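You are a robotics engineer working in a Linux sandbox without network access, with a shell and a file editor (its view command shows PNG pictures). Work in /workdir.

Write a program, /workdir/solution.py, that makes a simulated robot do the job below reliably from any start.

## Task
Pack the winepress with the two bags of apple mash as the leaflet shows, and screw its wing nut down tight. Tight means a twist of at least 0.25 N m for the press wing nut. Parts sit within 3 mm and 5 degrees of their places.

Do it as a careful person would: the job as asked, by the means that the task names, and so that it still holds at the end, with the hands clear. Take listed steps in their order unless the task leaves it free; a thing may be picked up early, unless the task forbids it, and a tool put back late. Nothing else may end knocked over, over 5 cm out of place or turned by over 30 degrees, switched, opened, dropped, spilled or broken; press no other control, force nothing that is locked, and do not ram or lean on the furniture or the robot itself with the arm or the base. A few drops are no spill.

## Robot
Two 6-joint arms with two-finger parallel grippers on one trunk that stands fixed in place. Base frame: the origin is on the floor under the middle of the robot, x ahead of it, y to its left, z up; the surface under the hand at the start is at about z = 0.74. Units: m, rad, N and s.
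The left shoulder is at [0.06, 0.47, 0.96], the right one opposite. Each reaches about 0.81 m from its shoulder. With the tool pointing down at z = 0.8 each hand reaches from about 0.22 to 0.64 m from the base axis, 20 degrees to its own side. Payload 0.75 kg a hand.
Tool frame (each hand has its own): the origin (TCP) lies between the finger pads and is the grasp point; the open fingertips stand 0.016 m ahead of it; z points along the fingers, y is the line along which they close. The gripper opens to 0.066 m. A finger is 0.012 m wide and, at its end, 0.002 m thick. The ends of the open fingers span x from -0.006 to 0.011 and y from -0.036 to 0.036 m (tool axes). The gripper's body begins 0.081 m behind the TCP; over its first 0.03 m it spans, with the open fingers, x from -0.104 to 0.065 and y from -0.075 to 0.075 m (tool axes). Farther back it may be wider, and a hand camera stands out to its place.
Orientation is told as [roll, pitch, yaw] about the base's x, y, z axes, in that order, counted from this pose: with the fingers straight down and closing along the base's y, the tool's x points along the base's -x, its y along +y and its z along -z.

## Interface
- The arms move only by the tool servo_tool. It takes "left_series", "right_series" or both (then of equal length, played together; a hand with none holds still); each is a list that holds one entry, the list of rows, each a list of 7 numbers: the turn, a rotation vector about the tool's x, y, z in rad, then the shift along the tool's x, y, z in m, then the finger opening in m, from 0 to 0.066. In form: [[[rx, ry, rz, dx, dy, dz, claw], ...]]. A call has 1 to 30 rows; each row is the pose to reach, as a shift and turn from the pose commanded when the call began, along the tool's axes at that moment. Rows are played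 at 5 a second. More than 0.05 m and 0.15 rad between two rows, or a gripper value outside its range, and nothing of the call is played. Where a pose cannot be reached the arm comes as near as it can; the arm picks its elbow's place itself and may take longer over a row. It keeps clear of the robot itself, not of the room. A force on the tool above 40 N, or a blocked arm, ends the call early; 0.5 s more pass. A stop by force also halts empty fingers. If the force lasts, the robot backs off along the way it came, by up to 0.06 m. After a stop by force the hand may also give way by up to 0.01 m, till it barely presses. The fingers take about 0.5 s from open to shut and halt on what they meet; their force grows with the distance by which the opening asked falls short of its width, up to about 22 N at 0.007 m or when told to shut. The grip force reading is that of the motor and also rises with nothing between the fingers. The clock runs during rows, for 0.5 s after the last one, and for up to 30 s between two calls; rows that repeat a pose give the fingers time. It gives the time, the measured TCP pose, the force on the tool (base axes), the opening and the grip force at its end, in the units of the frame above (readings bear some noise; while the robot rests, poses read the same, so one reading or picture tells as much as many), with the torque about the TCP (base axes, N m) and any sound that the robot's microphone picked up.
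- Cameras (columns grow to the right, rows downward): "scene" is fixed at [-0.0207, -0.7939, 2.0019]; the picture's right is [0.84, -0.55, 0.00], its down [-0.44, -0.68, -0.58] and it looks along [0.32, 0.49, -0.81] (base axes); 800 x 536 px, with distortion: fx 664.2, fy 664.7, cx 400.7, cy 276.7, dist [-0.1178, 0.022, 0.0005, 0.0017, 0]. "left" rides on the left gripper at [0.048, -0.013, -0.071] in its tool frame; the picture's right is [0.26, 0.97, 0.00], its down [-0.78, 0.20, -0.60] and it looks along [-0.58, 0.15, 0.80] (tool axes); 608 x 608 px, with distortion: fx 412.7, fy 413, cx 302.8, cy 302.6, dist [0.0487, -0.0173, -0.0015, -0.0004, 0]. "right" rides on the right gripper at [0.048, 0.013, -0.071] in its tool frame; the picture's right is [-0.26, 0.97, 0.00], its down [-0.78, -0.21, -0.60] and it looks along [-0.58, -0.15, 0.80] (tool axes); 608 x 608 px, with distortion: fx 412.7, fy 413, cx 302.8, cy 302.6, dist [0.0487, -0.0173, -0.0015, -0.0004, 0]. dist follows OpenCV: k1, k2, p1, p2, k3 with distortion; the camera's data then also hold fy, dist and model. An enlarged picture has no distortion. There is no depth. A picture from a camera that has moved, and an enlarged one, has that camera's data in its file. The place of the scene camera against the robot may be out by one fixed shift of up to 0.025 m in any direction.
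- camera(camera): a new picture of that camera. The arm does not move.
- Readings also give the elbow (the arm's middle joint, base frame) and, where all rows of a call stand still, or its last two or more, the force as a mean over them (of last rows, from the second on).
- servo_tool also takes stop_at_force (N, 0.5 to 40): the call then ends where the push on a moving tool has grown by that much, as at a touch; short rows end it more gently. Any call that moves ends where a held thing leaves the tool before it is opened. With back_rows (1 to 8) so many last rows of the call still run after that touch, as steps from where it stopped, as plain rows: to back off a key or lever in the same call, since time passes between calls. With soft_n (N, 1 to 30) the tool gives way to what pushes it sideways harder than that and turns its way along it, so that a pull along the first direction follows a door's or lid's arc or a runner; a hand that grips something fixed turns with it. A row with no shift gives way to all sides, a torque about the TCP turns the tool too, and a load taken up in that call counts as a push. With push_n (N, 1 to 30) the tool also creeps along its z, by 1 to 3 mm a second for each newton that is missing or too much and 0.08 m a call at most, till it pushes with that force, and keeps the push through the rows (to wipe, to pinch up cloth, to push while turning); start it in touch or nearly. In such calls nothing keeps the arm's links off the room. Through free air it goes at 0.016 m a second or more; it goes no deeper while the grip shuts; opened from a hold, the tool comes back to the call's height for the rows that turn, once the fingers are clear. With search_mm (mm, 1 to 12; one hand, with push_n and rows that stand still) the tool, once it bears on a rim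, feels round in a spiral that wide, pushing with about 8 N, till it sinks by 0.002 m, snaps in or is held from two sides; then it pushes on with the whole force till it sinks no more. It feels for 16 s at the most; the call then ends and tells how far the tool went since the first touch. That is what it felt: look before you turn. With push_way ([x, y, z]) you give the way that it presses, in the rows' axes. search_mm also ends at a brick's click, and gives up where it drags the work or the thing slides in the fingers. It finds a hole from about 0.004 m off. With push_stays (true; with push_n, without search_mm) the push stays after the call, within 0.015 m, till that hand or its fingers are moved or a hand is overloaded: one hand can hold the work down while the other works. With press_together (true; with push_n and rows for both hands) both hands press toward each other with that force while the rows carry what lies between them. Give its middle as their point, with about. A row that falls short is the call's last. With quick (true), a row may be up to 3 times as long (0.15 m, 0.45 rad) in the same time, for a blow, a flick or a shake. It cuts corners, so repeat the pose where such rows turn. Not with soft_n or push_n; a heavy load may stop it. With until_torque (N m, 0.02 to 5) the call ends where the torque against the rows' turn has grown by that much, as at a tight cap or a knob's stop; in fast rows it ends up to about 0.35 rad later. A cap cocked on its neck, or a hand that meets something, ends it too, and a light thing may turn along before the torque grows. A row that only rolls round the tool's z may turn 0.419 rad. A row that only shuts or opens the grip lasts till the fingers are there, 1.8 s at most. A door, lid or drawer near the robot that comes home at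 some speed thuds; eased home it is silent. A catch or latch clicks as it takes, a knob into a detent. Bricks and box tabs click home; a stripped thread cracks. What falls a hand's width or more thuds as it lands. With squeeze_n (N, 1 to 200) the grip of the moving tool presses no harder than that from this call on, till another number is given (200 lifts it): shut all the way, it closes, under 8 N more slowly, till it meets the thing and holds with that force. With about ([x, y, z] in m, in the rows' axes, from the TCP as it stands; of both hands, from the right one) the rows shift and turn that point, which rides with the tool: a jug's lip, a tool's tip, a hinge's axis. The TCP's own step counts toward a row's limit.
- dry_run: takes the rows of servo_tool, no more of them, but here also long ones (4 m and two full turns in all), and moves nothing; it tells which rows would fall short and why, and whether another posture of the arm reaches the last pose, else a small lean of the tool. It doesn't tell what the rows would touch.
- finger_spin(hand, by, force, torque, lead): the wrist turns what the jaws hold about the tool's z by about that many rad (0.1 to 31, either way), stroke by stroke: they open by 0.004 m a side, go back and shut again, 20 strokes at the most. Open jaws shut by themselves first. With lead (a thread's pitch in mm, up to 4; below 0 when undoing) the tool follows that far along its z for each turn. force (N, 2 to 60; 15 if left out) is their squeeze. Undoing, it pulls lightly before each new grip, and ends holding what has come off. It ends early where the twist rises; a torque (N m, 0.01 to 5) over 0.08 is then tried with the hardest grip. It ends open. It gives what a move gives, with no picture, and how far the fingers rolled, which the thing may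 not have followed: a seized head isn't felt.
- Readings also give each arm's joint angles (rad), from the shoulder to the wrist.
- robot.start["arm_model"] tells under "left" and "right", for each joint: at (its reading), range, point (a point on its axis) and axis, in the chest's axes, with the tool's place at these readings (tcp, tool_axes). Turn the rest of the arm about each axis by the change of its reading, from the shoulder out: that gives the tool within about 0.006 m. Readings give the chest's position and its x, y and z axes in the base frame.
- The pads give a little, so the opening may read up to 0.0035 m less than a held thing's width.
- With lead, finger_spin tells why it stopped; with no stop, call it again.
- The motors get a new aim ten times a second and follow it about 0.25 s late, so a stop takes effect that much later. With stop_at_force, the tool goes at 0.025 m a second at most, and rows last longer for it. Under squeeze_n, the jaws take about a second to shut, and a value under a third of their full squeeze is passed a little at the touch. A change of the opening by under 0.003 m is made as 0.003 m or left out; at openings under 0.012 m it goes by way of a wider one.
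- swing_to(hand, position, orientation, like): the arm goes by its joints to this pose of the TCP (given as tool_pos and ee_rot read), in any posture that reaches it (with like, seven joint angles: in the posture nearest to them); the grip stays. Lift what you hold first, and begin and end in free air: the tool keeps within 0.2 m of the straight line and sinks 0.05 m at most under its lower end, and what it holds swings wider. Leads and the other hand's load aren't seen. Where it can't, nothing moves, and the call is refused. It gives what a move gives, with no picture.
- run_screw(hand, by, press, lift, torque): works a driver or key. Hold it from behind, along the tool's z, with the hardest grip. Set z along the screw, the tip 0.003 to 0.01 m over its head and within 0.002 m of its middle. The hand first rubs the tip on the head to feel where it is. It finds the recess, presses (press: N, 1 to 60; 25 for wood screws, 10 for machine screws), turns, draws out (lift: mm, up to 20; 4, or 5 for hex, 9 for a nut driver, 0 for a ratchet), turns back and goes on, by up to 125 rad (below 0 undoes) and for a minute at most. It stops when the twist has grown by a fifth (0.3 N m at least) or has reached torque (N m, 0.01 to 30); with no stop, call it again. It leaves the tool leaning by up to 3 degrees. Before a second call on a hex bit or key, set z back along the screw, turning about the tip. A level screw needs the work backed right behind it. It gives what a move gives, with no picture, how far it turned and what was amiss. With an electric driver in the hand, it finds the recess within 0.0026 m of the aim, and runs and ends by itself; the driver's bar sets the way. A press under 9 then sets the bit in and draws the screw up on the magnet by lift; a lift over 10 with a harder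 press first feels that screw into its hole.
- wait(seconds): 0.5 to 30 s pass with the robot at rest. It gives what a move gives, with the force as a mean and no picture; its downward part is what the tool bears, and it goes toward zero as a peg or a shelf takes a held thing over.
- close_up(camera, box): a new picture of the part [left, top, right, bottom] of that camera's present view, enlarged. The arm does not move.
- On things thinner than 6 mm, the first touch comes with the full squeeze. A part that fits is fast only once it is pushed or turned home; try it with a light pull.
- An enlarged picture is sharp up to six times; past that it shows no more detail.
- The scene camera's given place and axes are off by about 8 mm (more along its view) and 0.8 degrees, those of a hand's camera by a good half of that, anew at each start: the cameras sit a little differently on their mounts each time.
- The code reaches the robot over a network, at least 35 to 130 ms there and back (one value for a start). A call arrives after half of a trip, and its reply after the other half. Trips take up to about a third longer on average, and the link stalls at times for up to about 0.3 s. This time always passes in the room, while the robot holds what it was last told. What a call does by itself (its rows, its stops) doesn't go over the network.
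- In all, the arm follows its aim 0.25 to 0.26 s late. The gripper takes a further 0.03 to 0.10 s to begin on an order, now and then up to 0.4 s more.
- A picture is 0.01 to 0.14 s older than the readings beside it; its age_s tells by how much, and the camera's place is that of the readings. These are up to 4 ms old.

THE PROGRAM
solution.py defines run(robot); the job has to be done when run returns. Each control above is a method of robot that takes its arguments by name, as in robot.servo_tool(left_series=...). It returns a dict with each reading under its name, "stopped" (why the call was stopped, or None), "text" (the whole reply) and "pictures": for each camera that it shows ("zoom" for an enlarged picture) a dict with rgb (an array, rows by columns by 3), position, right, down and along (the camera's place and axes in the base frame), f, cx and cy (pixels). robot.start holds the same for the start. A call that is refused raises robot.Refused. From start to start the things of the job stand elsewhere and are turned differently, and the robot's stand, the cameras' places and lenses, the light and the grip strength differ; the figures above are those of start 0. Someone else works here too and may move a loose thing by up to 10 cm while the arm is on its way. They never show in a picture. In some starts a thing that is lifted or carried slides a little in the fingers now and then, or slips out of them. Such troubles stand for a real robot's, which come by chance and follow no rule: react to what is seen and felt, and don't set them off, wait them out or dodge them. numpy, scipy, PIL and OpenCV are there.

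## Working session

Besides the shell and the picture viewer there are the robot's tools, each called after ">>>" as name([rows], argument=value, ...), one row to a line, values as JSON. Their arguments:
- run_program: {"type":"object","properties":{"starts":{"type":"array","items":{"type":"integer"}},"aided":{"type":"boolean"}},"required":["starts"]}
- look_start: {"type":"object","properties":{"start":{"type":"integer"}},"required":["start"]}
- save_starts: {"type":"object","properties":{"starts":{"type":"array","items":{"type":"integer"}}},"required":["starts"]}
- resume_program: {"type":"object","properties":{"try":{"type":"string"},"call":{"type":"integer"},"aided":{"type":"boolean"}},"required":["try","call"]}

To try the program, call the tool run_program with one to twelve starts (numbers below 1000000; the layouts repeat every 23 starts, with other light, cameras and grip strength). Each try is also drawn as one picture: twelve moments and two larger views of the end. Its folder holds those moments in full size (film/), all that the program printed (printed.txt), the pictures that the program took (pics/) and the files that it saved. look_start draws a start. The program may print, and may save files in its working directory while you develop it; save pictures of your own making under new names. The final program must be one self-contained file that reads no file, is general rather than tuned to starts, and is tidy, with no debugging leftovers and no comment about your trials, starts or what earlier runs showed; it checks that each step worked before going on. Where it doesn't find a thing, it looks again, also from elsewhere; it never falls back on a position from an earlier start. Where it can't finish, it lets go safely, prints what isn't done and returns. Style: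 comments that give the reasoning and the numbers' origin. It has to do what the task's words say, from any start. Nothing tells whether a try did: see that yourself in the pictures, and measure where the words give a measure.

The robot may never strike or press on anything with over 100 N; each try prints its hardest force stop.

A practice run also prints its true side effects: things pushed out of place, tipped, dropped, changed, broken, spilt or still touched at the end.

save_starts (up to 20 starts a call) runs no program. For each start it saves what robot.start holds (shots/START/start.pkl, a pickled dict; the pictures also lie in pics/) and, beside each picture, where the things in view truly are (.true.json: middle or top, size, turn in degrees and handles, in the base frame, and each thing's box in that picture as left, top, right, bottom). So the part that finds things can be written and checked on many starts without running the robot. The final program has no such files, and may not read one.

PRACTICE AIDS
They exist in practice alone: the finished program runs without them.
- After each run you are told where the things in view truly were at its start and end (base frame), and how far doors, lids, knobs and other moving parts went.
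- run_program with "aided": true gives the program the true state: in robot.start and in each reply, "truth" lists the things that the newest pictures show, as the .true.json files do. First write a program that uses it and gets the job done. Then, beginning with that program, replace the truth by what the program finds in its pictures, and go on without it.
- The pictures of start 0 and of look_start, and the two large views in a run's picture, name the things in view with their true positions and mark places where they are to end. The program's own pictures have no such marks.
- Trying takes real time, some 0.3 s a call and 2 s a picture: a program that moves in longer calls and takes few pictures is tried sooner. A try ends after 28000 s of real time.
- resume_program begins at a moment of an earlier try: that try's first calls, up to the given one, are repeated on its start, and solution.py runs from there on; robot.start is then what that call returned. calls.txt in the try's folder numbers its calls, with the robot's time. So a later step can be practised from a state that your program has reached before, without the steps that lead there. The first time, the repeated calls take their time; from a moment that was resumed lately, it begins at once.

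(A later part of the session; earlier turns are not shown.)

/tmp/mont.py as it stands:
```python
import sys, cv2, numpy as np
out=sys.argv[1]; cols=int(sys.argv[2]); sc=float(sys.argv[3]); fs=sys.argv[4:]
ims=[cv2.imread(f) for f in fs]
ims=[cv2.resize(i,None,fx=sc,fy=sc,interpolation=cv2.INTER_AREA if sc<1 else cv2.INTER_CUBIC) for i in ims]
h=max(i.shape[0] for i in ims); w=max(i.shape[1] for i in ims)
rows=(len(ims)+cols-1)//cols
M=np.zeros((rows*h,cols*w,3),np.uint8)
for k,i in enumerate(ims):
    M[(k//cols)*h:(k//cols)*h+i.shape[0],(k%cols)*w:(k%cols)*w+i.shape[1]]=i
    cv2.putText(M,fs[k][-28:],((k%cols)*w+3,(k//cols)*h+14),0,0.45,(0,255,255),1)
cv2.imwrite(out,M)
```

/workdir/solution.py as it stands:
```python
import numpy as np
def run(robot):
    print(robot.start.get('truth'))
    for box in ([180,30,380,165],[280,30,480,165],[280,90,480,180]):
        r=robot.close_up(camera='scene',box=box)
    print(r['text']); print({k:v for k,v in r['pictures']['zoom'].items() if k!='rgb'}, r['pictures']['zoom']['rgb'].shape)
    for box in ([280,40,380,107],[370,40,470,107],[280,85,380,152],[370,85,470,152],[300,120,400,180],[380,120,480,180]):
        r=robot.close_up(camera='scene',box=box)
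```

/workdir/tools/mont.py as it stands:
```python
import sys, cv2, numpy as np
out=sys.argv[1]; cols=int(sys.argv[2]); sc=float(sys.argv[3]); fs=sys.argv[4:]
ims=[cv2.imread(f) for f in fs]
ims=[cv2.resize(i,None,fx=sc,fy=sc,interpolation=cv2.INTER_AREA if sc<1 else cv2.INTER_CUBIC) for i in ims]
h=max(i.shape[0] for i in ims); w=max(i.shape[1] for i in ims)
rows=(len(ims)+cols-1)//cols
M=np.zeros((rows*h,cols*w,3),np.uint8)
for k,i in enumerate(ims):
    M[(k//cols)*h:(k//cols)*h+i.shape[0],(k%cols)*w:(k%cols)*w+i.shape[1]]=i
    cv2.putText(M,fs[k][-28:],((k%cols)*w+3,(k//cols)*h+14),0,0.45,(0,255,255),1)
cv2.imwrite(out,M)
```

View /workdir/v/a.png

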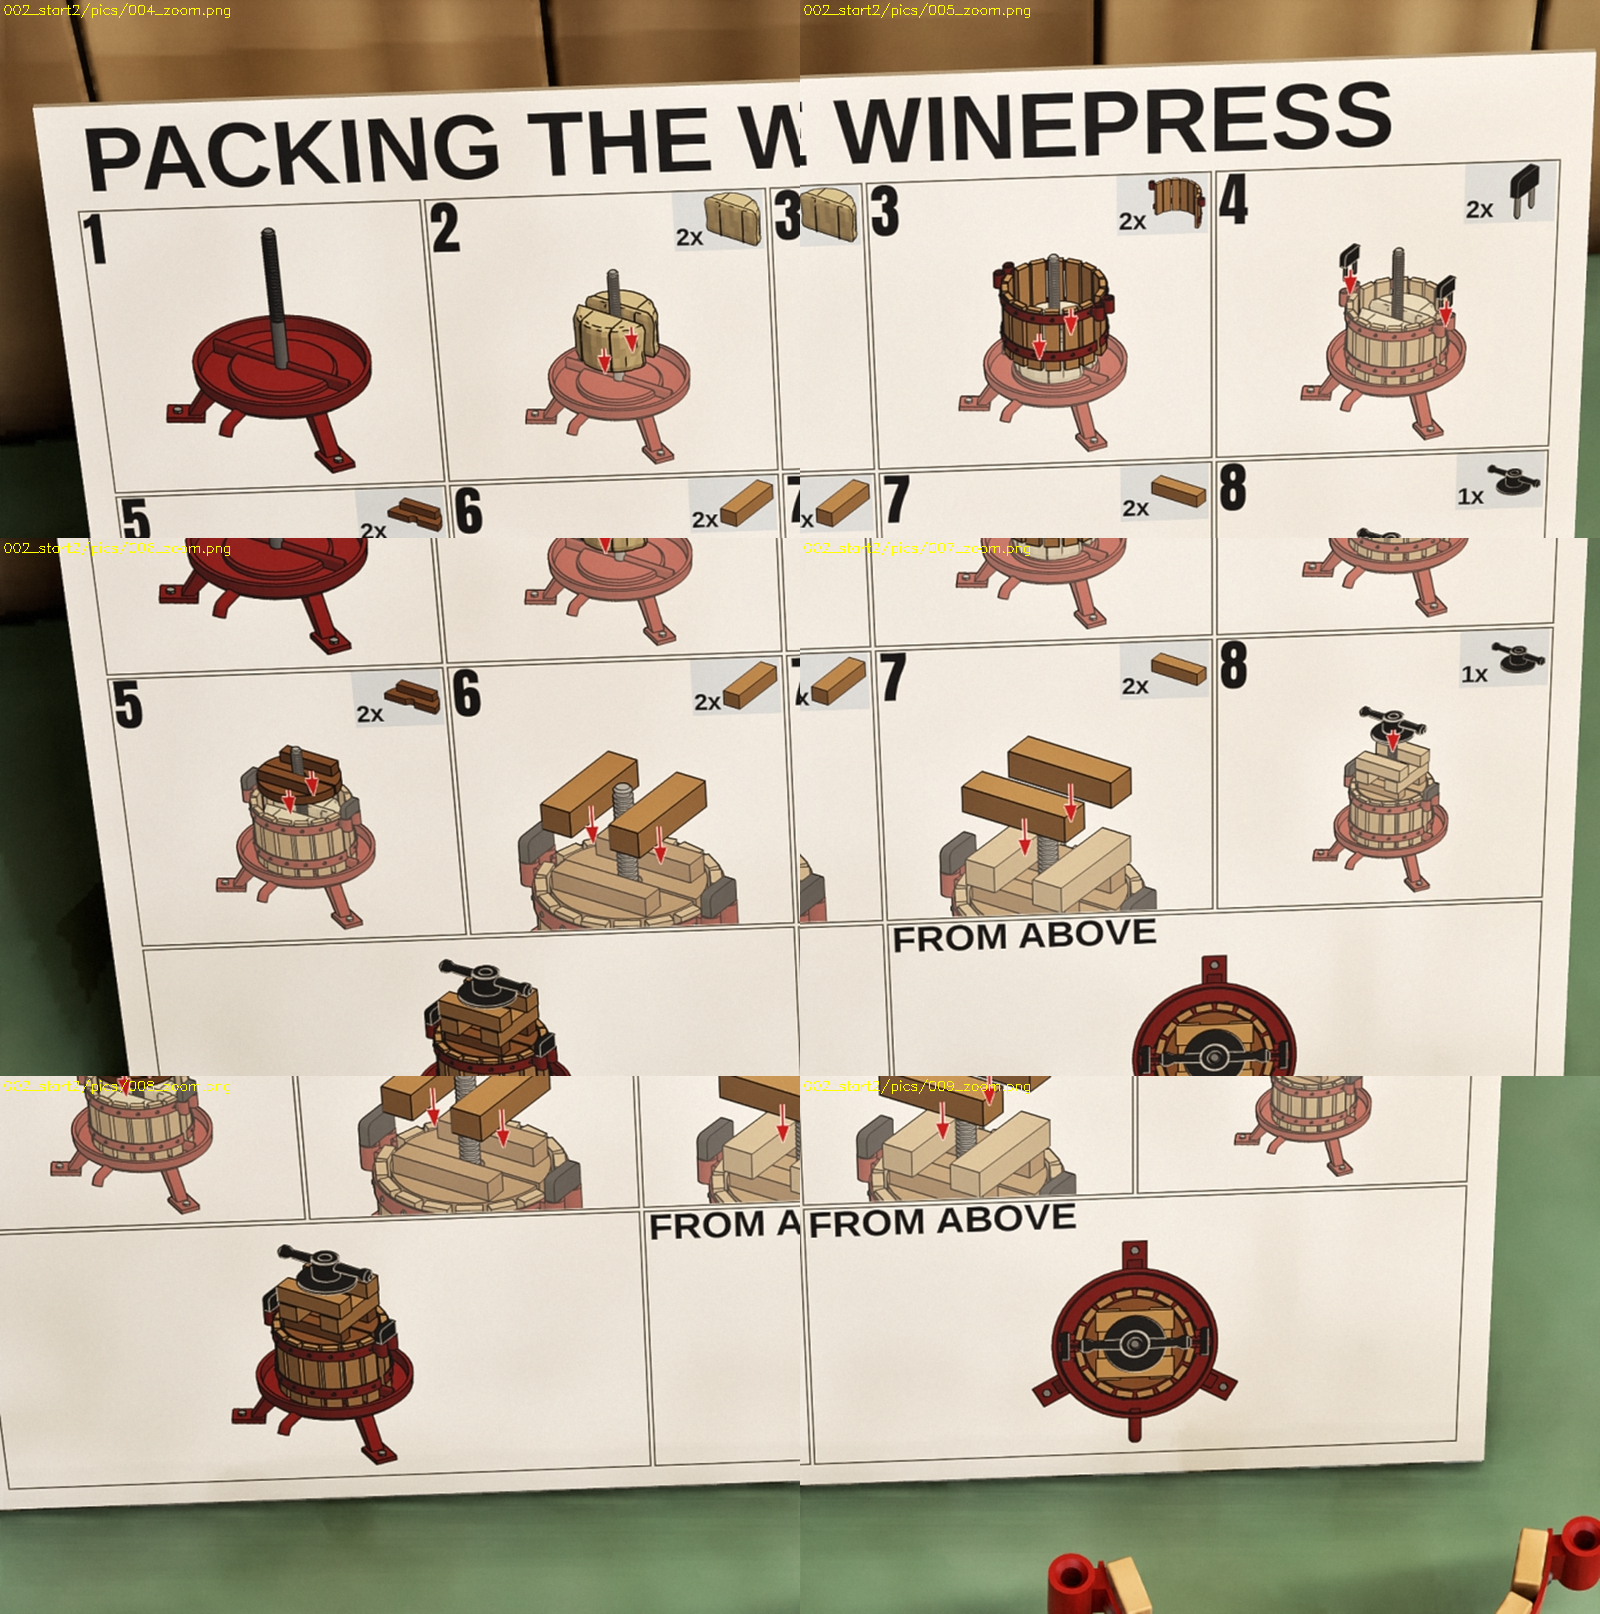

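```bash
mkdir -p /workdir/dev; cd /workdir; cat > dev/base0.py <<'E'
import numpy as np, pickle, time, os
from scipy.spatial.transform import Rotation as Rot
R0=np.diag([-1.,1,-1])
def rv(v): return Rot.from_rotvec(v).as_matrix()
def vr(R): return Rot.from_matrix(R).as_rotvec()
def rpy(a): return Rot.from_euler('xyz',a).as_matrix()@R0
def torpy(R): return Rot.from_matrix(R@R0).as_euler('xyz')
class Bot:
    def __init__(s,robot):
        s.r=robot; s.last=robot.start; s.log=[]; s.w={'left':0.066,'right':0.066}
        s.cmd={h:s.pose(h) for h in ('left','right')}
        s.keep('start',robot.start)
    def keep(s,tag,r):
        d={k:v for k,v in r.items() if k!='pictures'}
        d['pictures']={c:dict(p) for c,p in (r.get('pictures') or {}).items()} if tag in('start','pic') else {}
        d['tag']=tag; d['cmd']=dict(s.cmd); s.log.append(d)
        if 'left_tool_pos' in r: s.last=r
        return r
    def pose(s,h): return np.array(s.last[h+'_tool_pos']), rpy(s.last[h+'_ee_rot'])
    def go(s,h,p,R,w=None,step=0.04,astep=0.13,hold=0,**kw):
        p0,Ra=s.cmd[h]; p=np.array(p,float)
        if w is not None: s.w[h]=w
        d=Ra.T@(p-p0); a=vr(Ra.T@R)
        n=int(max(1,np.ceil(np.linalg.norm(d)/step),np.ceil(np.linalg.norm(a)/astep)))
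        rows=[[*(a*k/n),*(d*k/n),s.w[h]] for k in range(1,n+1)]
        rows+= [rows[-1]]*hold
        r=s.r.servo_tool(**{h+'_series':[[list(map(float,x)) for x in rows]]},**kw)
        s.cmd[h]=(p,R)
        return s.keep('go',r)
    def pic(s,c,box=None):
        r=s.r.camera(camera=c) if box is None else s.r.close_up(camera=c,box=[int(b) for b in box])
        r=dict(r); r['cam']=c; r['box']=box
        for k,v in s.last.items():
            if k.startswith(('left_','right_')): r.setdefault(k,v)
        return s.keep('pic',r)
    def save(s): pickle.dump(s.log,open('log.pkl','wb'))
E
cat dev/base0.py - > solution.py <<'E'
def run(robot):
    print(os.getcwd(), os.cpu_count(), os.path.exists('/workdir/dev'))
    b=Bot(robot)
    t=time.time()
    r=b.go('left',[0.3,0.35,1.05],rpy([0,0,0])); print(r['text']); print(r.keys(), list(r['pictures'].keys()), time.time()-t)
    t=time.time();r=b.go('right',[0.3,-0.35,1.05],rpy([0,0,0])); print(time.time()-t)
    t=time.time();r=b.pic('scene'); print(r['text'], r.keys(),time.time()-t)
    def show(h):
        p,R=b.pose(h); pc,Rc=b.cmd[h]
        print(h,'cmd',np.round(pc*1000,1),'err',np.round((p-pc)*1000,1),np.round(np.degrees(vr(R@Rc.T)),2),b.last[h+'_wrist_force'],b.last['t'])
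    show('left'); show('right')
    p=np.array([0.43,-0.1,1.05])
    b.go('right',p,rpy([0,0,0])); show('right')
    for k in range(2): b.keep('wait',robot.wait(seconds=0.5)); show('right')
    for ax in range(3):
        for sg in (1,)*7+(-1,)*10:
            p=p.copy(); p[ax]+=sg*0.001
            b.go('right',p,rpy([0,0,0])); show('right')
    print(time.time()-t)
    b.save()
E
```

```text
(no output)
```

>>> run_program(starts=[2])

```text
start 2: the program crashed; ended at 4 s after 3 calls; force stops 0; side effects: none; picture: runs/003_start2/film.png
truly, at the start (base frame, m): apple mash bag middle [0.369, 0.16, 0.774], turned 29.0 degrees; basket half middle [0.498, 0.112, 0.785], turned -101.0 degrees; locking pin middle [0.343, -0.222, 0.768], turned -129.0 degrees; press board middle [0.326, 0.361, 0.755], turned 140.0 degrees; press block middle [0.509, -0.498, 0.751], turned 20.0 degrees; press block middle [0.444, -0.412, 0.751], turned -107.0 degrees; apple mash bag middle [0.296, -0.098, 0.774], turned 75.0 degrees; basket half middle [0.585, -0.157, 0.785], turned 86.0 degrees; locking pin middle [0.31, -0.262, 0.768], turned -129.0 degrees; press board middle [0.538, 0.361, 0.755], turned 130.0 degrees; press block middle [0.309, -0.393, 0.751], turned -65.0 degrees; press block middle [0.621, -0.412, 0.751], turned 55.0 degrees; press wing nut middle [0.573, -0.297, 0.757], turned -176.0 degrees; pin holder middle [0.327, -0.242, 0.755], turned -129.0 degrees
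truly, at the end (base frame, m): apple mash bag middle [0.369, 0.16, 0.774], turned 29.0 degrees; basket half middle [0.498, 0.112, 0.785], turned -101.0 degrees; locking pin middle [0.343, -0.222, 0.768], turned -129.0 degrees; press board middle [0.326, 0.361, 0.755], turned 140.0 degrees; press block middle [0.509, -0.498, 0.751], turned 20.0 degrees; press block middle [0.444, -0.412, 0.751], turned -107.0 degrees; apple mash bag middle [0.296, -0.098, 0.774], turned 75.0 degrees; basket half middle [0.585, -0.157, 0.785], turned 86.0 degrees; locking pin middle [0.31, -0.262, 0.768], turned -129.0 degrees; press board middle [0.538, 0.361, 0.755], turned 130.0 degrees; press block middle [0.309, -0.393, 0.751], turned -65.0 degrees; press block middle [0.621, -0.412, 0.751], turned 55.0 degrees; press wing nut middle [0.573, -0.297, 0.757], turned -176.0 degrees; pin holder middle [0.327, -0.242, 0.755], turned -129.0 degrees
/workdir/runs/003_start2 2 True
t: 1.4
left_tool_pos: [0.3002, 0.3494, 1.049]
left_ee_rot: [0.002, 0.003, 0.0]
left_wrist_force: [1.6, -2.0, 1.0]
left_torque: [0.07, 0.05, -0.01]
left_width: 0.066
left_grasp_force: 0.1
left_joint angles: [0.464, -0.295, 0.0, 1.918, 0.0, 1.522, 0.464]
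left_elbow: [0.0329, 0.4839, 1.2642]
right_tool_pos: [0.2795, -0.0707, 1.0577]
right_ee_rot: [-0.012, 0.005, 0.005]
right_wrist_force: [0.2, -1.4, 0.5]
right_torque: [0.0, 0.01, 0.02]
right_width: 0.066
right_grasp_force: 0.2
right_joint angles: [1.068, 0.356, 0.0, 1.091, 0.0, 1.709, 1.063]
right_elbow: [0.1371, -0.3289, 1.2198]
left joints allow a turn about the tool's z of: [3.491, -2.443]
chest position: [0.0001, -0.0, 0.96]
chest axes: [[1.0, 0.0, 0.0], [0.0, 1.0, 0.0], [0.0, 0.0, 1.0]]
dict_keys(['stopped', 'text', 't', 'left_tool_pos', 'left_ee_rot', 'left_wrist_force', 'left_torque', 'left_width', 'left_grasp_force', 'left_joint angles', 'left_elbow', 'right_tool_pos', 'right_ee_rot', 'right_wrist_force', 'right_torque', 'right_width', 'right_grasp_force', 'right_joint angles', 'right_elbow', "left joints allow a turn about the tool's z of", 'chest position', 'chest axes', 'pictures']) [] 0.41451287269592285
0.5583863258361816
taken dict_keys(['stopped', 'text', 'taken', 'pictures', 'cam', 'box', 'left_tool_pos', 'left_ee_rot', 'left_wrist_force', 'left_torque', 'left_width', 'left_grasp_force', 'left_joint angles', 'left_elbow', 'right_tool_pos', 'right_ee_rot', 'right_wrist_force', 'right_torque', 'right_width', 'right_grasp_force', 'right_joint angles', 'right_elbow']) 0.6482765674591064
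Traceback (most recent call last):
  File "solution.py", line 47, in run
    show('left'); show('right')
    ~~~~^^^^^^^^
  File "solution.py", line 46, in show
    print(h,'cmd',np.round(pc*1000,1),'err',np.round((p-pc)*1000,1),np.round(np.degrees(vr(R@Rc.T)),2),b.last[h+'_wrist_force'],b.last['t'])
                                                                                                                                ~~~~~~^^^^^
KeyError: 't'
```

```bash
cd /workdir; sed -i "s/if 'left_tool_pos' in r: s.last=r/if 't' in r: s.last=r/" dev/base0.py solution.py; sed -i "s/; print(r\['text'\]); print(r.keys(), list.*//; s/; print(r\['text'\], r.keys(),time.time()-t)//" solution.py
```

```text
(no output)
```

>>> run_program(starts=[2])

```text
start 2: the program ran to its end; ended at 49 s after 57 calls; force stops 0; side effects: none; picture: runs/004_start2/film.png
truly, at the start (base frame, m): apple mash bag middle [0.369, 0.16, 0.774], turned 29.0 degrees; basket half middle [0.498, 0.112, 0.785], turned -101.0 degrees; locking pin middle [0.343, -0.222, 0.768], turned -129.0 degrees; press board middle [0.326, 0.361, 0.755], turned 140.0 degrees; press block middle [0.509, -0.498, 0.751], turned 20.0 degrees; press block middle [0.444, -0.412, 0.751], turned -107.0 degrees; apple mash bag middle [0.296, -0.098, 0.774], turned 75.0 degrees; basket half middle [0.585, -0.157, 0.785], turned 86.0 degrees; locking pin middle [0.31, -0.262, 0.768], turned -129.0 degrees; press board middle [0.538, 0.361, 0.755], turned 130.0 degrees; press block middle [0.309, -0.393, 0.751], turned -65.0 degrees; press block middle [0.621, -0.412, 0.751], turned 55.0 degrees; press wing nut middle [0.573, -0.297, 0.757], turned -176.0 degrees; pin holder middle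 [0.327, -0.242, 0.755], turned -129.0 degrees
truly, at the end (base frame, m): apple mash bag middle [0.369, 0.16, 0.774], turned 29.0 degrees; basket half middle [0.498, 0.112, 0.785], turned -101.0 degrees; locking pin middle [0.343, -0.222, 0.768], turned -129.0 degrees; press board middle [0.326, 0.361, 0.755], turned 140.0 degrees; press block middle [0.509, -0.498, 0.751], turned 20.0 degrees; press block middle [0.444, -0.412, 0.751], turned -107.0 degrees; apple mash bag middle [0.296, -0.098, 0.774], turned 75.0 degrees; basket half middle [0.585, -0.157, 0.785], turned 86.0 degrees; locking pin middle [0.31, -0.262, 0.768], turned -129.0 degrees; press board middle [0.538, 0.361, 0.755], turned 130.0 degrees; press block middle [0.309, -0.393, 0.751], turned -65.0 degrees; press block middle [0.621, -0.412, 0.751], turned 55.0 degrees; press wing nut middle [0.573, -0.297, 0.757], turned -176.0 degrees; pin holder middle [0.327, -0.242, 0.755], turned -129.0 degrees; leaflet middle [0.802, -0.028, 0.873], turned -96.0 degrees
[ 0.29  0.29 -0.  ] [1.6, 0.9, 0.4] 28.3
right cmd [ 427.  -95. 1050.] err [ 0.5  0.8 -4.8] [-0.23  0.69  0.  ] [3.1, 3.5, 1.8] 29.1
right cmd [ 427.  -96. 1050.] err [ 0.5  1.8 -4.9] [-0.23  0.8   0.  ] [0.7, 0.7, 0.8] 29.9
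right cmd [ 427.  -97. 1050.] err [  0.4   2.1 -10.3] [-0.57  1.2   0.01] [4.7, 4.4, 1.3] 30.7
right cmd [ 427.  -98. 1050.] err [  0.2   2.5 -11.3] [-0.57  1.2   0.01] [5.8, 5.7, 2.7] 31.4
right cmd [ 427.  -99. 1050.] err [  0.1   2.8 -10.7] [-0.57  1.2   0.01] [5.3, 4.7, 2.4] 32.2
right cmd [ 427. -100. 1050.] err [  0.    2.2 -11.1] [-0.69  1.2  -0.11] [3.9, 4.3, 2.0] 33.0
right cmd [ 427. -101. 1050.] err [ -0.4   2.1 -10.3] [-0.57  1.2   0.01] [4.6, 5.2, 2.4] 33.8
right cmd [ 427. -102. 1050.] err [  0.6   2.  -10.5] [-0.57  1.2  -0.11] [4.5, 5.0, 1.5] 34.6
right cmd [ 427. -103. 1050.] err [  0.3   2.  -10.9] [-0.57  1.2  -0.11] [5.6, 5.3, 2.5] 35.3
right cmd [ 427. -103. 1051.] err [  0.2   1.9 -11.1] [-0.69  1.2  -0.11] [-1.4, 0.0, -1.1] 36.1
right cmd [ 427. -103. 1052.] err [  0.1   1.9 -11.6] [-0.69  1.32 -0.05] [0.2, -0.3, -1.5] 36.9
right cmd [ 427. -103. 1053.] err [-0.4  1.4 -9.6] [-0.63  1.2  -0.11] [-0.5, -0.7, -0.4] 37.7
right cmd [ 427. -103. 1054.] err [ -0.4   1.3 -10. ] [-0.63  1.2  -0.11] [0.6, -0.5, -1.6] 38.4
right cmd [ 427. -103. 1055.] err [ 0.1  0.7 -7.5] [-0.4   1.03 -0.11] [-0.9, -0.9, -2.0] 39.2
right cmd [ 427. -103. 1056.] err [ 0.3  0.5 -3.9] [-0.11  0.69 -0.11] [-2.1, -2.0, -2.6] 40.0
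right cmd [ 427. -103. 1057.] err [ 0.2  0.4 -4.6] [-0.11  0.69 -0.11] [-0.2, -0.2, 0.1] 40.8
right cmd [ 427. -103. 1056.] err [ 0.3  0.4 -3.5] [-0.11  0.69 -0.11] [0.0, 0.1, -0.1] 41.6
right cmd [ 427. -103. 1055.] err [ 0.2  0.4 -2.5] [-0.11  0.69 -0.11] [2.2, 2.3, 1.5] 42.3
right cmd [ 427. -103. 1054.] err [ 0.3  0.7 -6.5] [-0.29  0.92 -0.11] [3.9, 3.9, 1.6] 43.2
right cmd [ 427. -103. 1053.] err [ 0.4  0.7 -6.3] [-0.4   0.97 -0.11] [2.1, 2.8, 0.8] 43.9
right cmd [ 427. -103. 1052.] err [ 0.4  0.7 -5.3] [-0.29  0.86 -0.11] [3.3, 2.9, 2.1] 44.7
right cmd [ 427. -103. 1051.] err [ 0.7  1.2 -5.5] [-0.29  0.86 -0.11] [3.6, 3.7, 2.2] 45.5
right cmd [ 427. -103. 1050.] err [ 0.9  1.3 -8.7] [-0.51  1.09 -0.11] [4.6, 4.3, 1.8] 46.3
right cmd [ 427. -103. 1049.] err [ 1.   1.2 -8.8] [-0.51  1.09 -0.11] [4.4, 3.9, 1.8] 47.0
right cmd [ 427. -103. 1048.] err [ 1.2  1.4 -7.7] [-0.51  1.09 -0.11] [3.8, 4.0, 1.7] 47.8
right cmd [ 427. -103. 1047.] err [ 1.5  1.8 -9.2] [-0.51  1.09 -0.11] [4.1, 4.2, 2.6] 48.6
14.771837949752808
```

```bash
cd /workdir; head -34 runs/004_start2/printed.txt; python3 - <<'E'
import pickle,numpy as np
L=pickle.load(open('/workdir/runs/004_start2/log.pkl','rb'))
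for d in L[4:40]:
    if 't' in d: print(d['t'],d['right_joint angles'])
E
```

```text
/workdir/runs/004_start2 2 True
0.5751423835754395
left cmd [ 300.  350. 1050.] err [-0.3 -0.2 -1.7] [ 0.    0.17 -0.11] [3.0, -1.2, 0.9] 3.6
right cmd [ 300. -350. 1050.] err [ 0.9  0.5 -2.1] [ 0.12  0.52 -0.29] [2.0, 0.3, 1.2] 3.6
right cmd [ 430. -100. 1050.] err [-0.2 -1.6  0.6] [ 0.11  0.29 -0.  ] [-3.5, -4.2, -1.6] 6.0
right cmd [ 430. -100. 1050.] err [-0.2 -1.4  0.7] [ 0.17  0.29 -0.  ] [-2.8, -3.0, -1.7] 7.0
right cmd [ 430. -100. 1050.] err [-0.2 -1.4  0.7] [ 0.17  0.29 -0.  ] [-2.1, -1.2, -1.8] 8.1
right cmd [ 431. -100. 1050.] err [-0.5 -0.6  1.2] [ 0.29  0.17 -0.06] [-4.0, -3.7, -1.9] 9.0
right cmd [ 432. -100. 1050.] err [-1.2 -0.3  1.6] [ 0.29  0.17 -0.06] [-3.8, -3.3, -2.5] 9.8
right cmd [ 433. -100. 1050.] err [-0.8 -0.4  2. ] [ 0.29  0.17 -0.12] [-3.2, -3.4, -1.2] 10.6
right cmd [ 434. -100. 1050.] err [-0.7 -0.3  1.6] [ 0.29  0.17 -0.12] [-3.8, -3.3, -2.4] 11.3
right cmd [ 435. -100. 1050.] err [-1.4 -0.1  2.5] [ 0.29  0.17 -0.12] [-3.6, -2.7, -1.4] 12.1
right cmd [ 436. -100. 1050.] err [-0.9  0.1  2. ] [ 0.29  0.23 -0.23] [-4.6, -3.1, -1.2] 12.9
right cmd [ 437. -100. 1050.] err [-0.4  0.2  2.2] [ 0.29  0.23 -0.23] [-0.7, -0.1, 0.3] 13.9
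right cmd [ 436. -100. 1050.] err [0.6 0.2 1.9] [ 0.23  0.23 -0.23] [0.1, 0.8, 1.2] 14.7
right cmd [ 435. -100. 1050.] err [ 1.5  0.4 -3.5] [-0.23  0.69 -0.23] [1.4, 2.0, 1.9] 15.4
right cmd [ 434. -100. 1050.] err [ 2.5  0.4 -3.5] [-0.23  0.69 -0.23] [2.8, 2.1, 0.8] 16.2
right cmd [ 433. -100. 1050.] err [  2.5   0.9 -10.5] [-0.69  1.2  -0.11] [4.5, 4.1, 1.6] 17.0
right cmd [ 432. -100. 1050.] err [  2.8   0.4 -10.3] [-0.69  1.2  -0.11] [5.2, 5.0, 1.9] 17.8
right cmd [ 431. -100. 1050.] err [ 2.3  0.  -9.7] [-0.69  1.2  -0.11] [5.6, 4.2, 1.9] 18.5
right cmd [ 430. -100. 1050.] err [  3.    0.4 -10.6] [-0.69  1.2  -0.11] [4.1, 4.1, 0.9] 19.3
right cmd [ 429. -100. 1050.] err [  2.4   0.  -10. ] [-0.57  1.2   0.01] [5.3, 5.5, 1.5] 20.1
right cmd [ 428. -100. 1050.] err [  3.   -0.3 -10.5] [-0.57  1.2  -0.11] [3.4, 3.2, 0.7] 21.0
right cmd [ 427. -100. 1050.] err [  3.1  -0.3 -10. ] [-0.69  1.2   0.01] [5.3, 4.6, 2.0] 21.7
right cmd [ 427.  -99. 1050.] err [  2.2  -0.2 -10.6] [-0.69  1.2   0.01] [4.0, 3.4, 1.5] 22.5
right cmd [ 427.  -98. 1050.] err [ 1.7 -0.4 -9.6] [-0.46  1.09  0.  ] [-0.8, -0.5, -2.5] 23.3
right cmd [ 427.  -97. 1050.] err [ 1.9 -0.8 -7.4] [-0.29  0.92  0.  ] [-1.1, -1.5, -2.1] 24.1
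right cmd [ 427.  -96. 1050.] err [ 1.5 -1.3 -3.3] [0.   0.57 0.  ] [-2.1, -2.7, -1.5] 24.9
right cmd [ 427.  -95. 1050.] err [ 1.6 -1.3  1.8] [ 0.29  0.29 -0.  ] [0.4, 0.0, 0.3] 25.9
right cmd [ 427.  -94. 1050.] err [ 1.1 -1.4  1.4] [ 0.29  0.29 -0.  ] [-2.7, -3.9, -2.3] 26.6
right cmd [ 427.  -93. 1050.] err [ 0.8 -1.3  1.8] [ 0.29  0.17 -0.  ] [-2.7, -2.8, -3.6] 27.5
right cmd [ 427.  -94. 1050.] err [0.9 0.1 0.7] [ 0.29  0.29 -0.  ] [1.6, 0.9, 0.4] 28.3
right cmd [ 427.  -95. 1050.] err [ 0.5  0.8 -4.8] [-0.23  0.69  0.  ] [3.1, 3.5, 1.8] 29.1
right cmd [ 427.  -96. 1050.] err [ 0.5  1.8 -4.9] [-0.23  0.8   0.  ] [0.7, 0.7, 0.8] 29.9
6.0 [0.782, 0.705, 0.0, 0.522, 0.005, 1.916, 0.784]
7.0 [0.782, 0.705, 0.0, 0.522, 0.007, 1.915, 0.784]
8.1 [0.782, 0.705, 0.0, 0.522, 0.007, 1.915, 0.784]
9.0 [0.782, 0.714, 0.0, 0.506, 0.007, 1.92, 0.784]
9.8 [0.782, 0.719, 0.0, 0.494, 0.007, 1.929, 0.784]
10.6 [0.78, 0.733, 0.0, 0.468, 0.007, 1.941, 0.784]
11.3 [0.778, 0.74, 0.0, 0.456, 0.007, 1.946, 0.782]
12.1 [0.778, 0.745, 0.0, 0.442, 0.007, 1.953, 0.782]
12.9 [0.777, 0.761, 0.0, 0.417, 0.007, 1.963, 0.782]
13.9 [0.775, 0.782, 0.0, 0.375, 0.007, 1.986, 0.78]
14.7 [0.775, 0.78, 0.0, 0.377, 0.007, 1.984, 0.78]
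15.4 [0.775, 0.777, 0.0, 0.405, 0.007, 1.97, 0.78]
16.2 [0.775, 0.777, 0.0, 0.405, 0.007, 1.97, 0.78]
17.0 [0.777, 0.77, 0.0, 0.445, 0.007, 1.951, 0.78]
17.8 [0.777, 0.761, 0.0, 0.457, 0.007, 1.946, 0.78]
18.5 [0.778, 0.747, 0.0, 0.485, 0.007, 1.934, 0.782]
19.3 [0.778, 0.745, 0.0, 0.489, 0.007, 1.93, 0.782]
20.1 [0.78, 0.733, 0.0, 0.511, 0.007, 1.922, 0.784]
21.0 [0.782, 0.724, 0.0, 0.527, 0.007, 1.913, 0.784]
21.7 [0.782, 0.721, 0.0, 0.534, 0.007, 1.911, 0.784]
22.5 [0.785, 0.721, 0.0, 0.536, 0.007, 1.909, 0.787]
23.3 [0.785, 0.721, 0.0, 0.531, 0.007, 1.911, 0.787]
24.1 [0.787, 0.723, 0.0, 0.522, 0.007, 1.913, 0.789]
24.9 [0.789, 0.724, 0.0, 0.504, 0.007, 1.922, 0.791]
25.9 [0.791, 0.731, 0.0, 0.471, 0.007, 1.939, 0.792]
26.6 [0.791, 0.737, 0.0, 0.463, 0.007, 1.943, 0.792]
27.5 [0.794, 0.744, 0.0, 0.449, 0.007, 1.95, 0.796]
28.3 [0.794, 0.745, 0.0, 0.45, 0.007, 1.948, 0.796]
29.1 [0.794, 0.742, 0.0, 0.476, 0.009, 1.936, 0.796]
29.9 [0.794, 0.742, 0.0, 0.476, 0.009, 1.936, 0.796]
30.7 [0.794, 0.738, 0.0, 0.501, 0.009, 1.925, 0.796]
31.4 [0.792, 0.73, 0.0, 0.52, 0.009, 1.915, 0.794]
32.2 [0.792, 0.726, 0.0, 0.525, 0.009, 1.913, 0.794]
33.0 [0.789, 0.712, 0.0, 0.552, 0.009, 1.901, 0.792]
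33.8 [0.789, 0.707, 0.0, 0.559, 0.009, 1.899, 0.791]
34.6 [0.785, 0.705, 0.0, 0.564, 0.009, 1.897, 0.789]
```

```bash
cd /workdir; cat > dev/cam0.py <<'E'
import cv2
def cam_K(p): return np.array([[p['f'],0,p['cx']],[0,p.get('fy',p['f']),p['cy']],[0,0,1.]])
def cam_R(p):
    M=np.array([p['right'],p['down'],p['along']],float).T
    u,_,v=np.linalg.svd(M); return u@v
def proj(p,X):
    R=cam_R(p); Xc=(np.atleast_2d(X)-np.array(p['position']))@R
    return cv2.projectPoints(Xc.astype(float),np.zeros(3),np.zeros(3),cam_K(p),np.array(p.get('dist',np.zeros(5)),float))[0][:,0]
def ray(p,uv):
    n=cv2.undistortPoints(np.array(uv,float).reshape(-1,1,2),cam_K(p),np.array(p.get('dist',np.zeros(5)),float))[:,0]
    return np.c_[n,np.ones(len(n))]@cam_R(p).T
def onplane(p,uv,z):
    d=ray(p,uv); o=np.array(p['position']); return o+d*((z-o[2])/d[:,2])[:,None]
def look(h,eye,target,roll=0):
    """tool pose that puts hand camera at eye looking at target"""
    sg=1 if h=='left' else -1
    C=np.array([[0.26*sg,0.97,0],[-0.78,0.2*sg,-0.6],[-0.58,0.15*sg,0.8]]).T
    u,_,v=np.linalg.svd(C); C=u@v
    a=np.array(target,float)-eye; a/=np.linalg.norm(a)
    d=np.array([0,0,1.])-a*a[2]; d/=np.linalg.norm(d)
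    Rc=np.c_[np.cross(d,a),d,a]@rv([0,0,roll])
    R=Rc@C.T
    return np.array(eye)-R@np.array([0.048,-0.013*sg,-0.071]),R
E
cat dev/base0.py dev/cam0.py - > solution.py <<'E'
def run(robot):
    b=Bot(robot)
    b.go('left',[0.2,0.5,1.05],rpy([0,0,0])); b.go('right',[0.15,-0.7,1.05],rpy([0,0,0]))
    r=b.pic('scene'); p=r['pictures']['scene']
    im=p['rgb'].astype(int); m=((im[...,0]>1.9*im[...,1])&(im[...,0]>60)&(im[...,1]<1.5*im[...,2]+10)).astype(np.uint8)
    m=cv2.morphologyEx(m,cv2.MORPH_OPEN,np.ones((7,7)))
    n,l,st,ce=cv2.connectedComponentsWithStats(m); k=1+np.argmax(st[1:,4])
    P=onplane(p,ce[k],0.81)[0]; print('press',P)
    def z(c,hw):
        u,v=proj(p,c)[0]; u=np.clip(u,hw,800-hw); v=np.clip(v,hw*.67,536-hw*.67)
        b.pic('scene',[u-hw,v-hw*.67,u+hw,v+hw*.67])
    z(P+[0,0,0.02],110)
    z(P,70)
    for t in r['truth']:
        z(t['centre'],66)
    b.save()
E
```

```text
(no output)
```

>>> run_program(starts=[15,13,1], aided=true)

```text
start 15: the program ran to its end; ended at 8 s after 18 calls; force stops 0; side effects: none; picture: runs/005_start15/film.png
truly, at the start (base frame, m): apple mash bag middle [0.329, -0.179, 0.774], turned 167.0 degrees; basket half middle [0.667, 0.208, 0.785], turned 173.0 degrees; locking pin middle [0.37, -0.257, 0.768], turned -94.0 degrees; press board middle [0.323, 0.157, 0.755], turned 116.0 degrees; press block middle [0.288, -0.359, 0.751], turned 111.0 degrees; press block middle [0.635, -0.453, 0.751], turned -32.0 degrees; apple mash bag middle [0.46, 0.094, 0.774], turned -111.0 degrees; basket half middle [0.593, -0.058, 0.785], turned 110.0 degrees; locking pin middle [0.366, -0.309, 0.768], turned -94.0 degrees; press board middle [0.507, 0.218, 0.755], turned 3.0 degrees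; press block middle [0.39, -0.476, 0.751], turned 89.0 degrees; press block middle [0.549, -0.56, 0.751], turned 93.0 degrees; press wing nut middle [0.477, -0.239, 0.757], turned -96.0 degrees; pin holder middle [0.368, -0.283, 0.755], turned -94.0 degrees
truly, at the end (base frame, m): basket half middle [0.667, 0.208, 0.785], turned 173.0 degrees; locking pin middle [0.37, -0.257, 0.768], turned -94.0 degrees; press board middle [0.323, 0.157, 0.755], turned 116.0 degrees; press block middle [0.288, -0.359, 0.751], turned 111.0 degrees; press block middle [0.635, -0.453, 0.751], turned -32.0 degrees; apple mash bag middle [0.46, 0.094, 0.774], turned -111.0 degrees; basket half middle [0.593, -0.058, 0.785], turned 110.0 degrees; locking pin middle [0.366, -0.309, 0.768], turned -94.0 degrees; press board middle [0.507, 0.218, 0.755], turned 3.0 degrees; press block middle [0.39, -0.476, 0.751], turned 89.0 degrees; press block middle [0.549, -0.56, 0.751], turned 93.0 degrees; press wing nut middle [0.477, -0.239, 0.757], turned -96.0 degrees
press [ 0.42408685 -0.11622048  0.81      ]

start 13: the program ran to its end; ended at 8 s after 18 calls; force stops 0; side effects: none; picture: runs/005_start13/film.png
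truly, at the start (base frame, m): apple mash bag middle [0.342, 0.001, 0.774], turned 103.0 degrees; basket half middle [0.623, 0.059, 0.785], turned -125.0 degrees; locking pin middle [0.331, -0.208, 0.768], turned -77.0 degrees; press board middle [0.356, 0.249, 0.755], turned 113.0 degrees; press block middle [0.409, -0.333, 0.751], turned 172.0 degrees; press block middle [0.655, -0.449, 0.751], turned -27.0 degrees; apple mash bag middle [0.481, 0.093, 0.774], turned -126.0 degrees; basket half middle [0.652, -0.279, 0.785], turned 77.0 degrees; locking pin middle [0.342, -0.259, 0.768], turned -77.0 degrees; press board middle [0.555, 0.218, 0.755], turned 177.0 degrees; press block middle [0.376, -0.508, 0.751], turned 173.0 degrees; press block middle [0.464, -0.408, 0.751], turned 153.0 degrees; press wing nut middle [0.528, -0.236, 0.757], turned 88.0 degrees; pin holder middle [0.337, -0.234, 0.755], turned -77.0 degrees
truly, at the end (base frame, m): apple mash bag middle [0.342, 0.001, 0.774], turned 103.0 degrees; basket half middle [0.623, 0.059, 0.785], turned -125.0 degrees; locking pin middle [0.331, -0.208, 0.768], turned -77.0 degrees; press board middle [0.356, 0.249, 0.755], turned 113.0 degrees; press block middle [0.409, -0.333, 0.751], turned 172.0 degrees; press block middle [0.655, -0.449, 0.751], turned -27.0 degrees; apple mash bag middle [0.481, 0.093, 0.774], turned -126.0 degrees; basket half middle [0.652, -0.279, 0.785], turned 77.0 degrees; locking pin middle [0.342, -0.259, 0.768], turned -77.0 degrees; press board middle [0.555, 0.218, 0.755], turned 177.0 degrees; press block middle [0.376, -0.508, 0.751], turned 173.0 degrees; press block middle [0.464, -0.408, 0.751], turned 153.0 degrees; press wing nut middle [0.528, -0.236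, 0.757], turned 88.0 degrees
press [ 0.498391   -0.07310345  0.81      ]

start 1: the program ran to its end; ended at 8 s after 18 calls; force stops 0; side effects: none; picture: runs/005_start1/film.png
truly, at the start (base frame, m): apple mash bag middle [0.346, 0.088, 0.774], turned 105.0 degrees; basket half middle [0.636, 0.295, 0.785], turned 75.0 degrees; locking pin middle [0.321, -0.141, 0.768], turned -74.0 degrees; press board middle [0.337, 0.265, 0.755], turned -51.0 degrees; press block middle [0.313, -0.429, 0.751], turned -124.0 degrees; press block middle [0.586, -0.325, 0.751], turned -85.0 degrees; apple mash bag middle [0.54, 0.122, 0.774], turned -48.0 degrees; basket half middle [0.597, -0.14, 0.785], turned 74.0 degrees; locking pin middle [0.336, -0.191, 0.768], turned -74.0 degrees; press board middle [0.462, 0.316, 0.755], turned -68.0 degrees; press block middle [0.47, -0.283, 0.751], turned -1.0 degrees; press block middle [0.506, -0.38, 0.751], turned 98.0 degrees; press wing nut middle [0.452, -0.201, 0.757], turned 20.0 degrees; pin holder middle [0.328, -0.166, 0.755], turned -74.0 degrees
truly, at the end (base frame, m): apple mash bag middle [0.346, 0.088, 0.774], turned 105.0 degrees; basket half middle [0.636, 0.295, 0.785], turned 75.0 degrees; locking pin middle [0.321, -0.141, 0.768], turned -74.0 degrees; press board middle [0.337, 0.265, 0.755], turned -51.0 degrees; press block middle [0.313, -0.429, 0.751], turned -124.0 degrees; press block middle [0.586, -0.325, 0.751], turned -85.0 degrees; apple mash bag middle [0.54, 0.122, 0.774], turned -48.0 degrees; basket half middle [0.597, -0.14, 0.785], turned 74.0 degrees; locking pin middle [0.336, -0.191, 0.768], turned -74.0 degrees; press board middle [0.462, 0.316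, 0.755], turned -68.0 degrees; press block middle [0.47, -0.283, 0.751], turned -1.0 degrees; press block middle [0.506, -0.38, 0.751], turned 98.0 degrees; press wing nut middle [0.452, -0.201, 0.757], turned 20.0 degrees
press [ 0.42161953 -0.05201325  0.81      ]
```

```bash
cd /workdir; ls runs/005_start15/pics | grep png | tr '\n' ' '; python3 - <<'E'
import pickle
for s in (15,13,1):
    L=pickle.load(open(f'/workdir/runs/005_start{s}/log.pkl','rb'))
    print(s,[ (i+6,t['name']) for i,t in enumerate(L[3]['truth'])])
E
```

```text
000_left.png 000_right.png 000_scene.png 004_scene.png 005_zoom.png 006_zoom.png 007_zoom.png 008_zoom.png 009_zoom.png 010_zoom.png 011_zoom.png 012_zoom.png 013_zoom.png 014_zoom.png 015_zoom.png 016_zoom.png 017_zoom.png 018_zoom.png 019_zoom.png 15 [(6, 'apple mash bag'), (7, 'basket half'), (8, 'locking pin'), (9, 'press board'), (10, 'press block'), (11, 'press block'), (12, 'apple mash bag'), (13, 'basket half'), (14, 'locking pin'), (15, 'press board'), (16, 'press block'), (17, 'press block'), (18, 'press wing nut')]
13 [(6, 'apple mash bag'), (7, 'basket half'), (8, 'locking pin'), (9, 'press board'), (10, 'press block'), (11, 'press block'), (12, 'apple mash bag'), (13, 'basket half'), (14, 'locking pin'), (15, 'press board'), (16, 'press block'), (17, 'press block'), (18, 'press wing nut')]
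1 [(6, 'apple mash bag'), (7, 'basket half'), (8, 'locking pin'), (9, 'press board'), (10, 'press block'), (11, 'press block'), (12, 'apple mash bag'), (13, 'basket half'), (14, 'locking pin'), (15, 'press board'), (16, 'press block'), (17, 'press block'), (18, 'press wing nut')]
```

```bash
cd /workdir; python3 tools/mont.py v/a.png 2 1 runs/005_start15/pics/00{5,6}_zoom.png runs/005_start13/pics/006_zoom.png runs/005_start15/pics/014_zoom.png runs/005_start13/pics/0{08,14}_zoom.png
```

```text
(no output)
```

View /workdir/v/a.png

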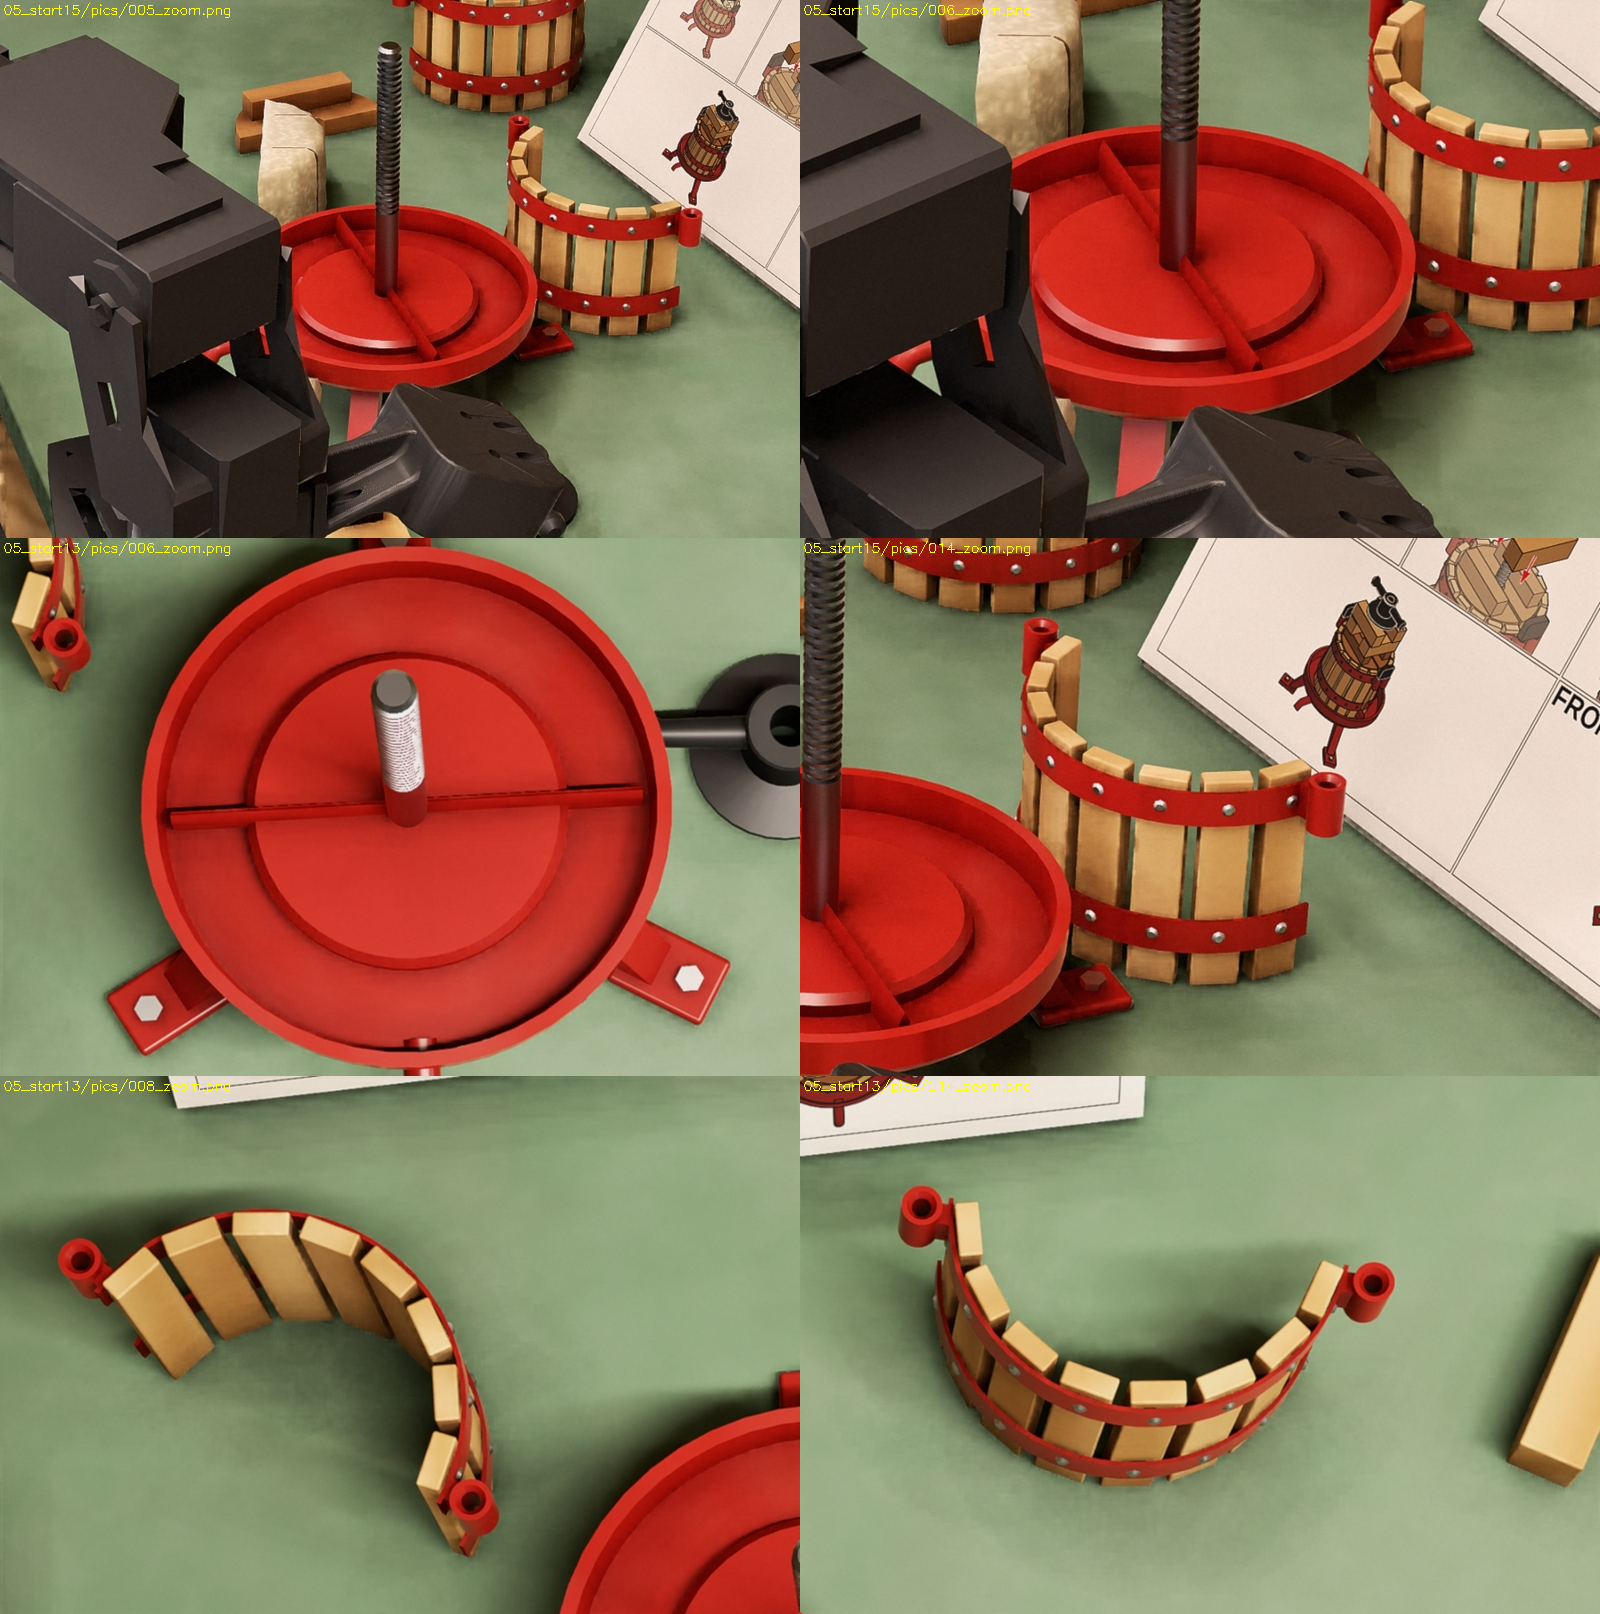

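```bash
cd /workdir; cat > tools/crops.py <<'E'
import sys, cv2, numpy as np
out=sys.argv[1]; cols=int(sys.argv[2]); S=int(sys.argv[3]); sc=float(sys.argv[4]); fs=sys.argv[5:]
ims=[]
for f in fs:
    i=cv2.imread(f); h,w=i.shape[:2]; ims.append(cv2.resize(i[h//2-S//2:h//2+S//2,w//2-S//2:w//2+S//2],None,fx=sc,fy=sc,interpolation=cv2.INTER_CUBIC))
while len(ims)%cols: ims.append(ims[0]*0)
cv2.imwrite(out,np.vstack([np.hstack(ims[i:i+cols]) for i in range(0,len(ims),cols)]))
E
python3 tools/crops.py v/a.png 4 400 1 runs/005_start15/pics/0{13,10,09,19}_zoom.png runs/005_start13/pics/0{13,10,09,19}_zoom.png runs/005_start1/pics/0{07,10,09,19}_zoom.png runs/005_start1/pics/0{13,16}_zoom.png runs/005_start13/pics/007_zoom.png runs/005_start15/pics/016_zoom.png
```

```text
(no output)
```

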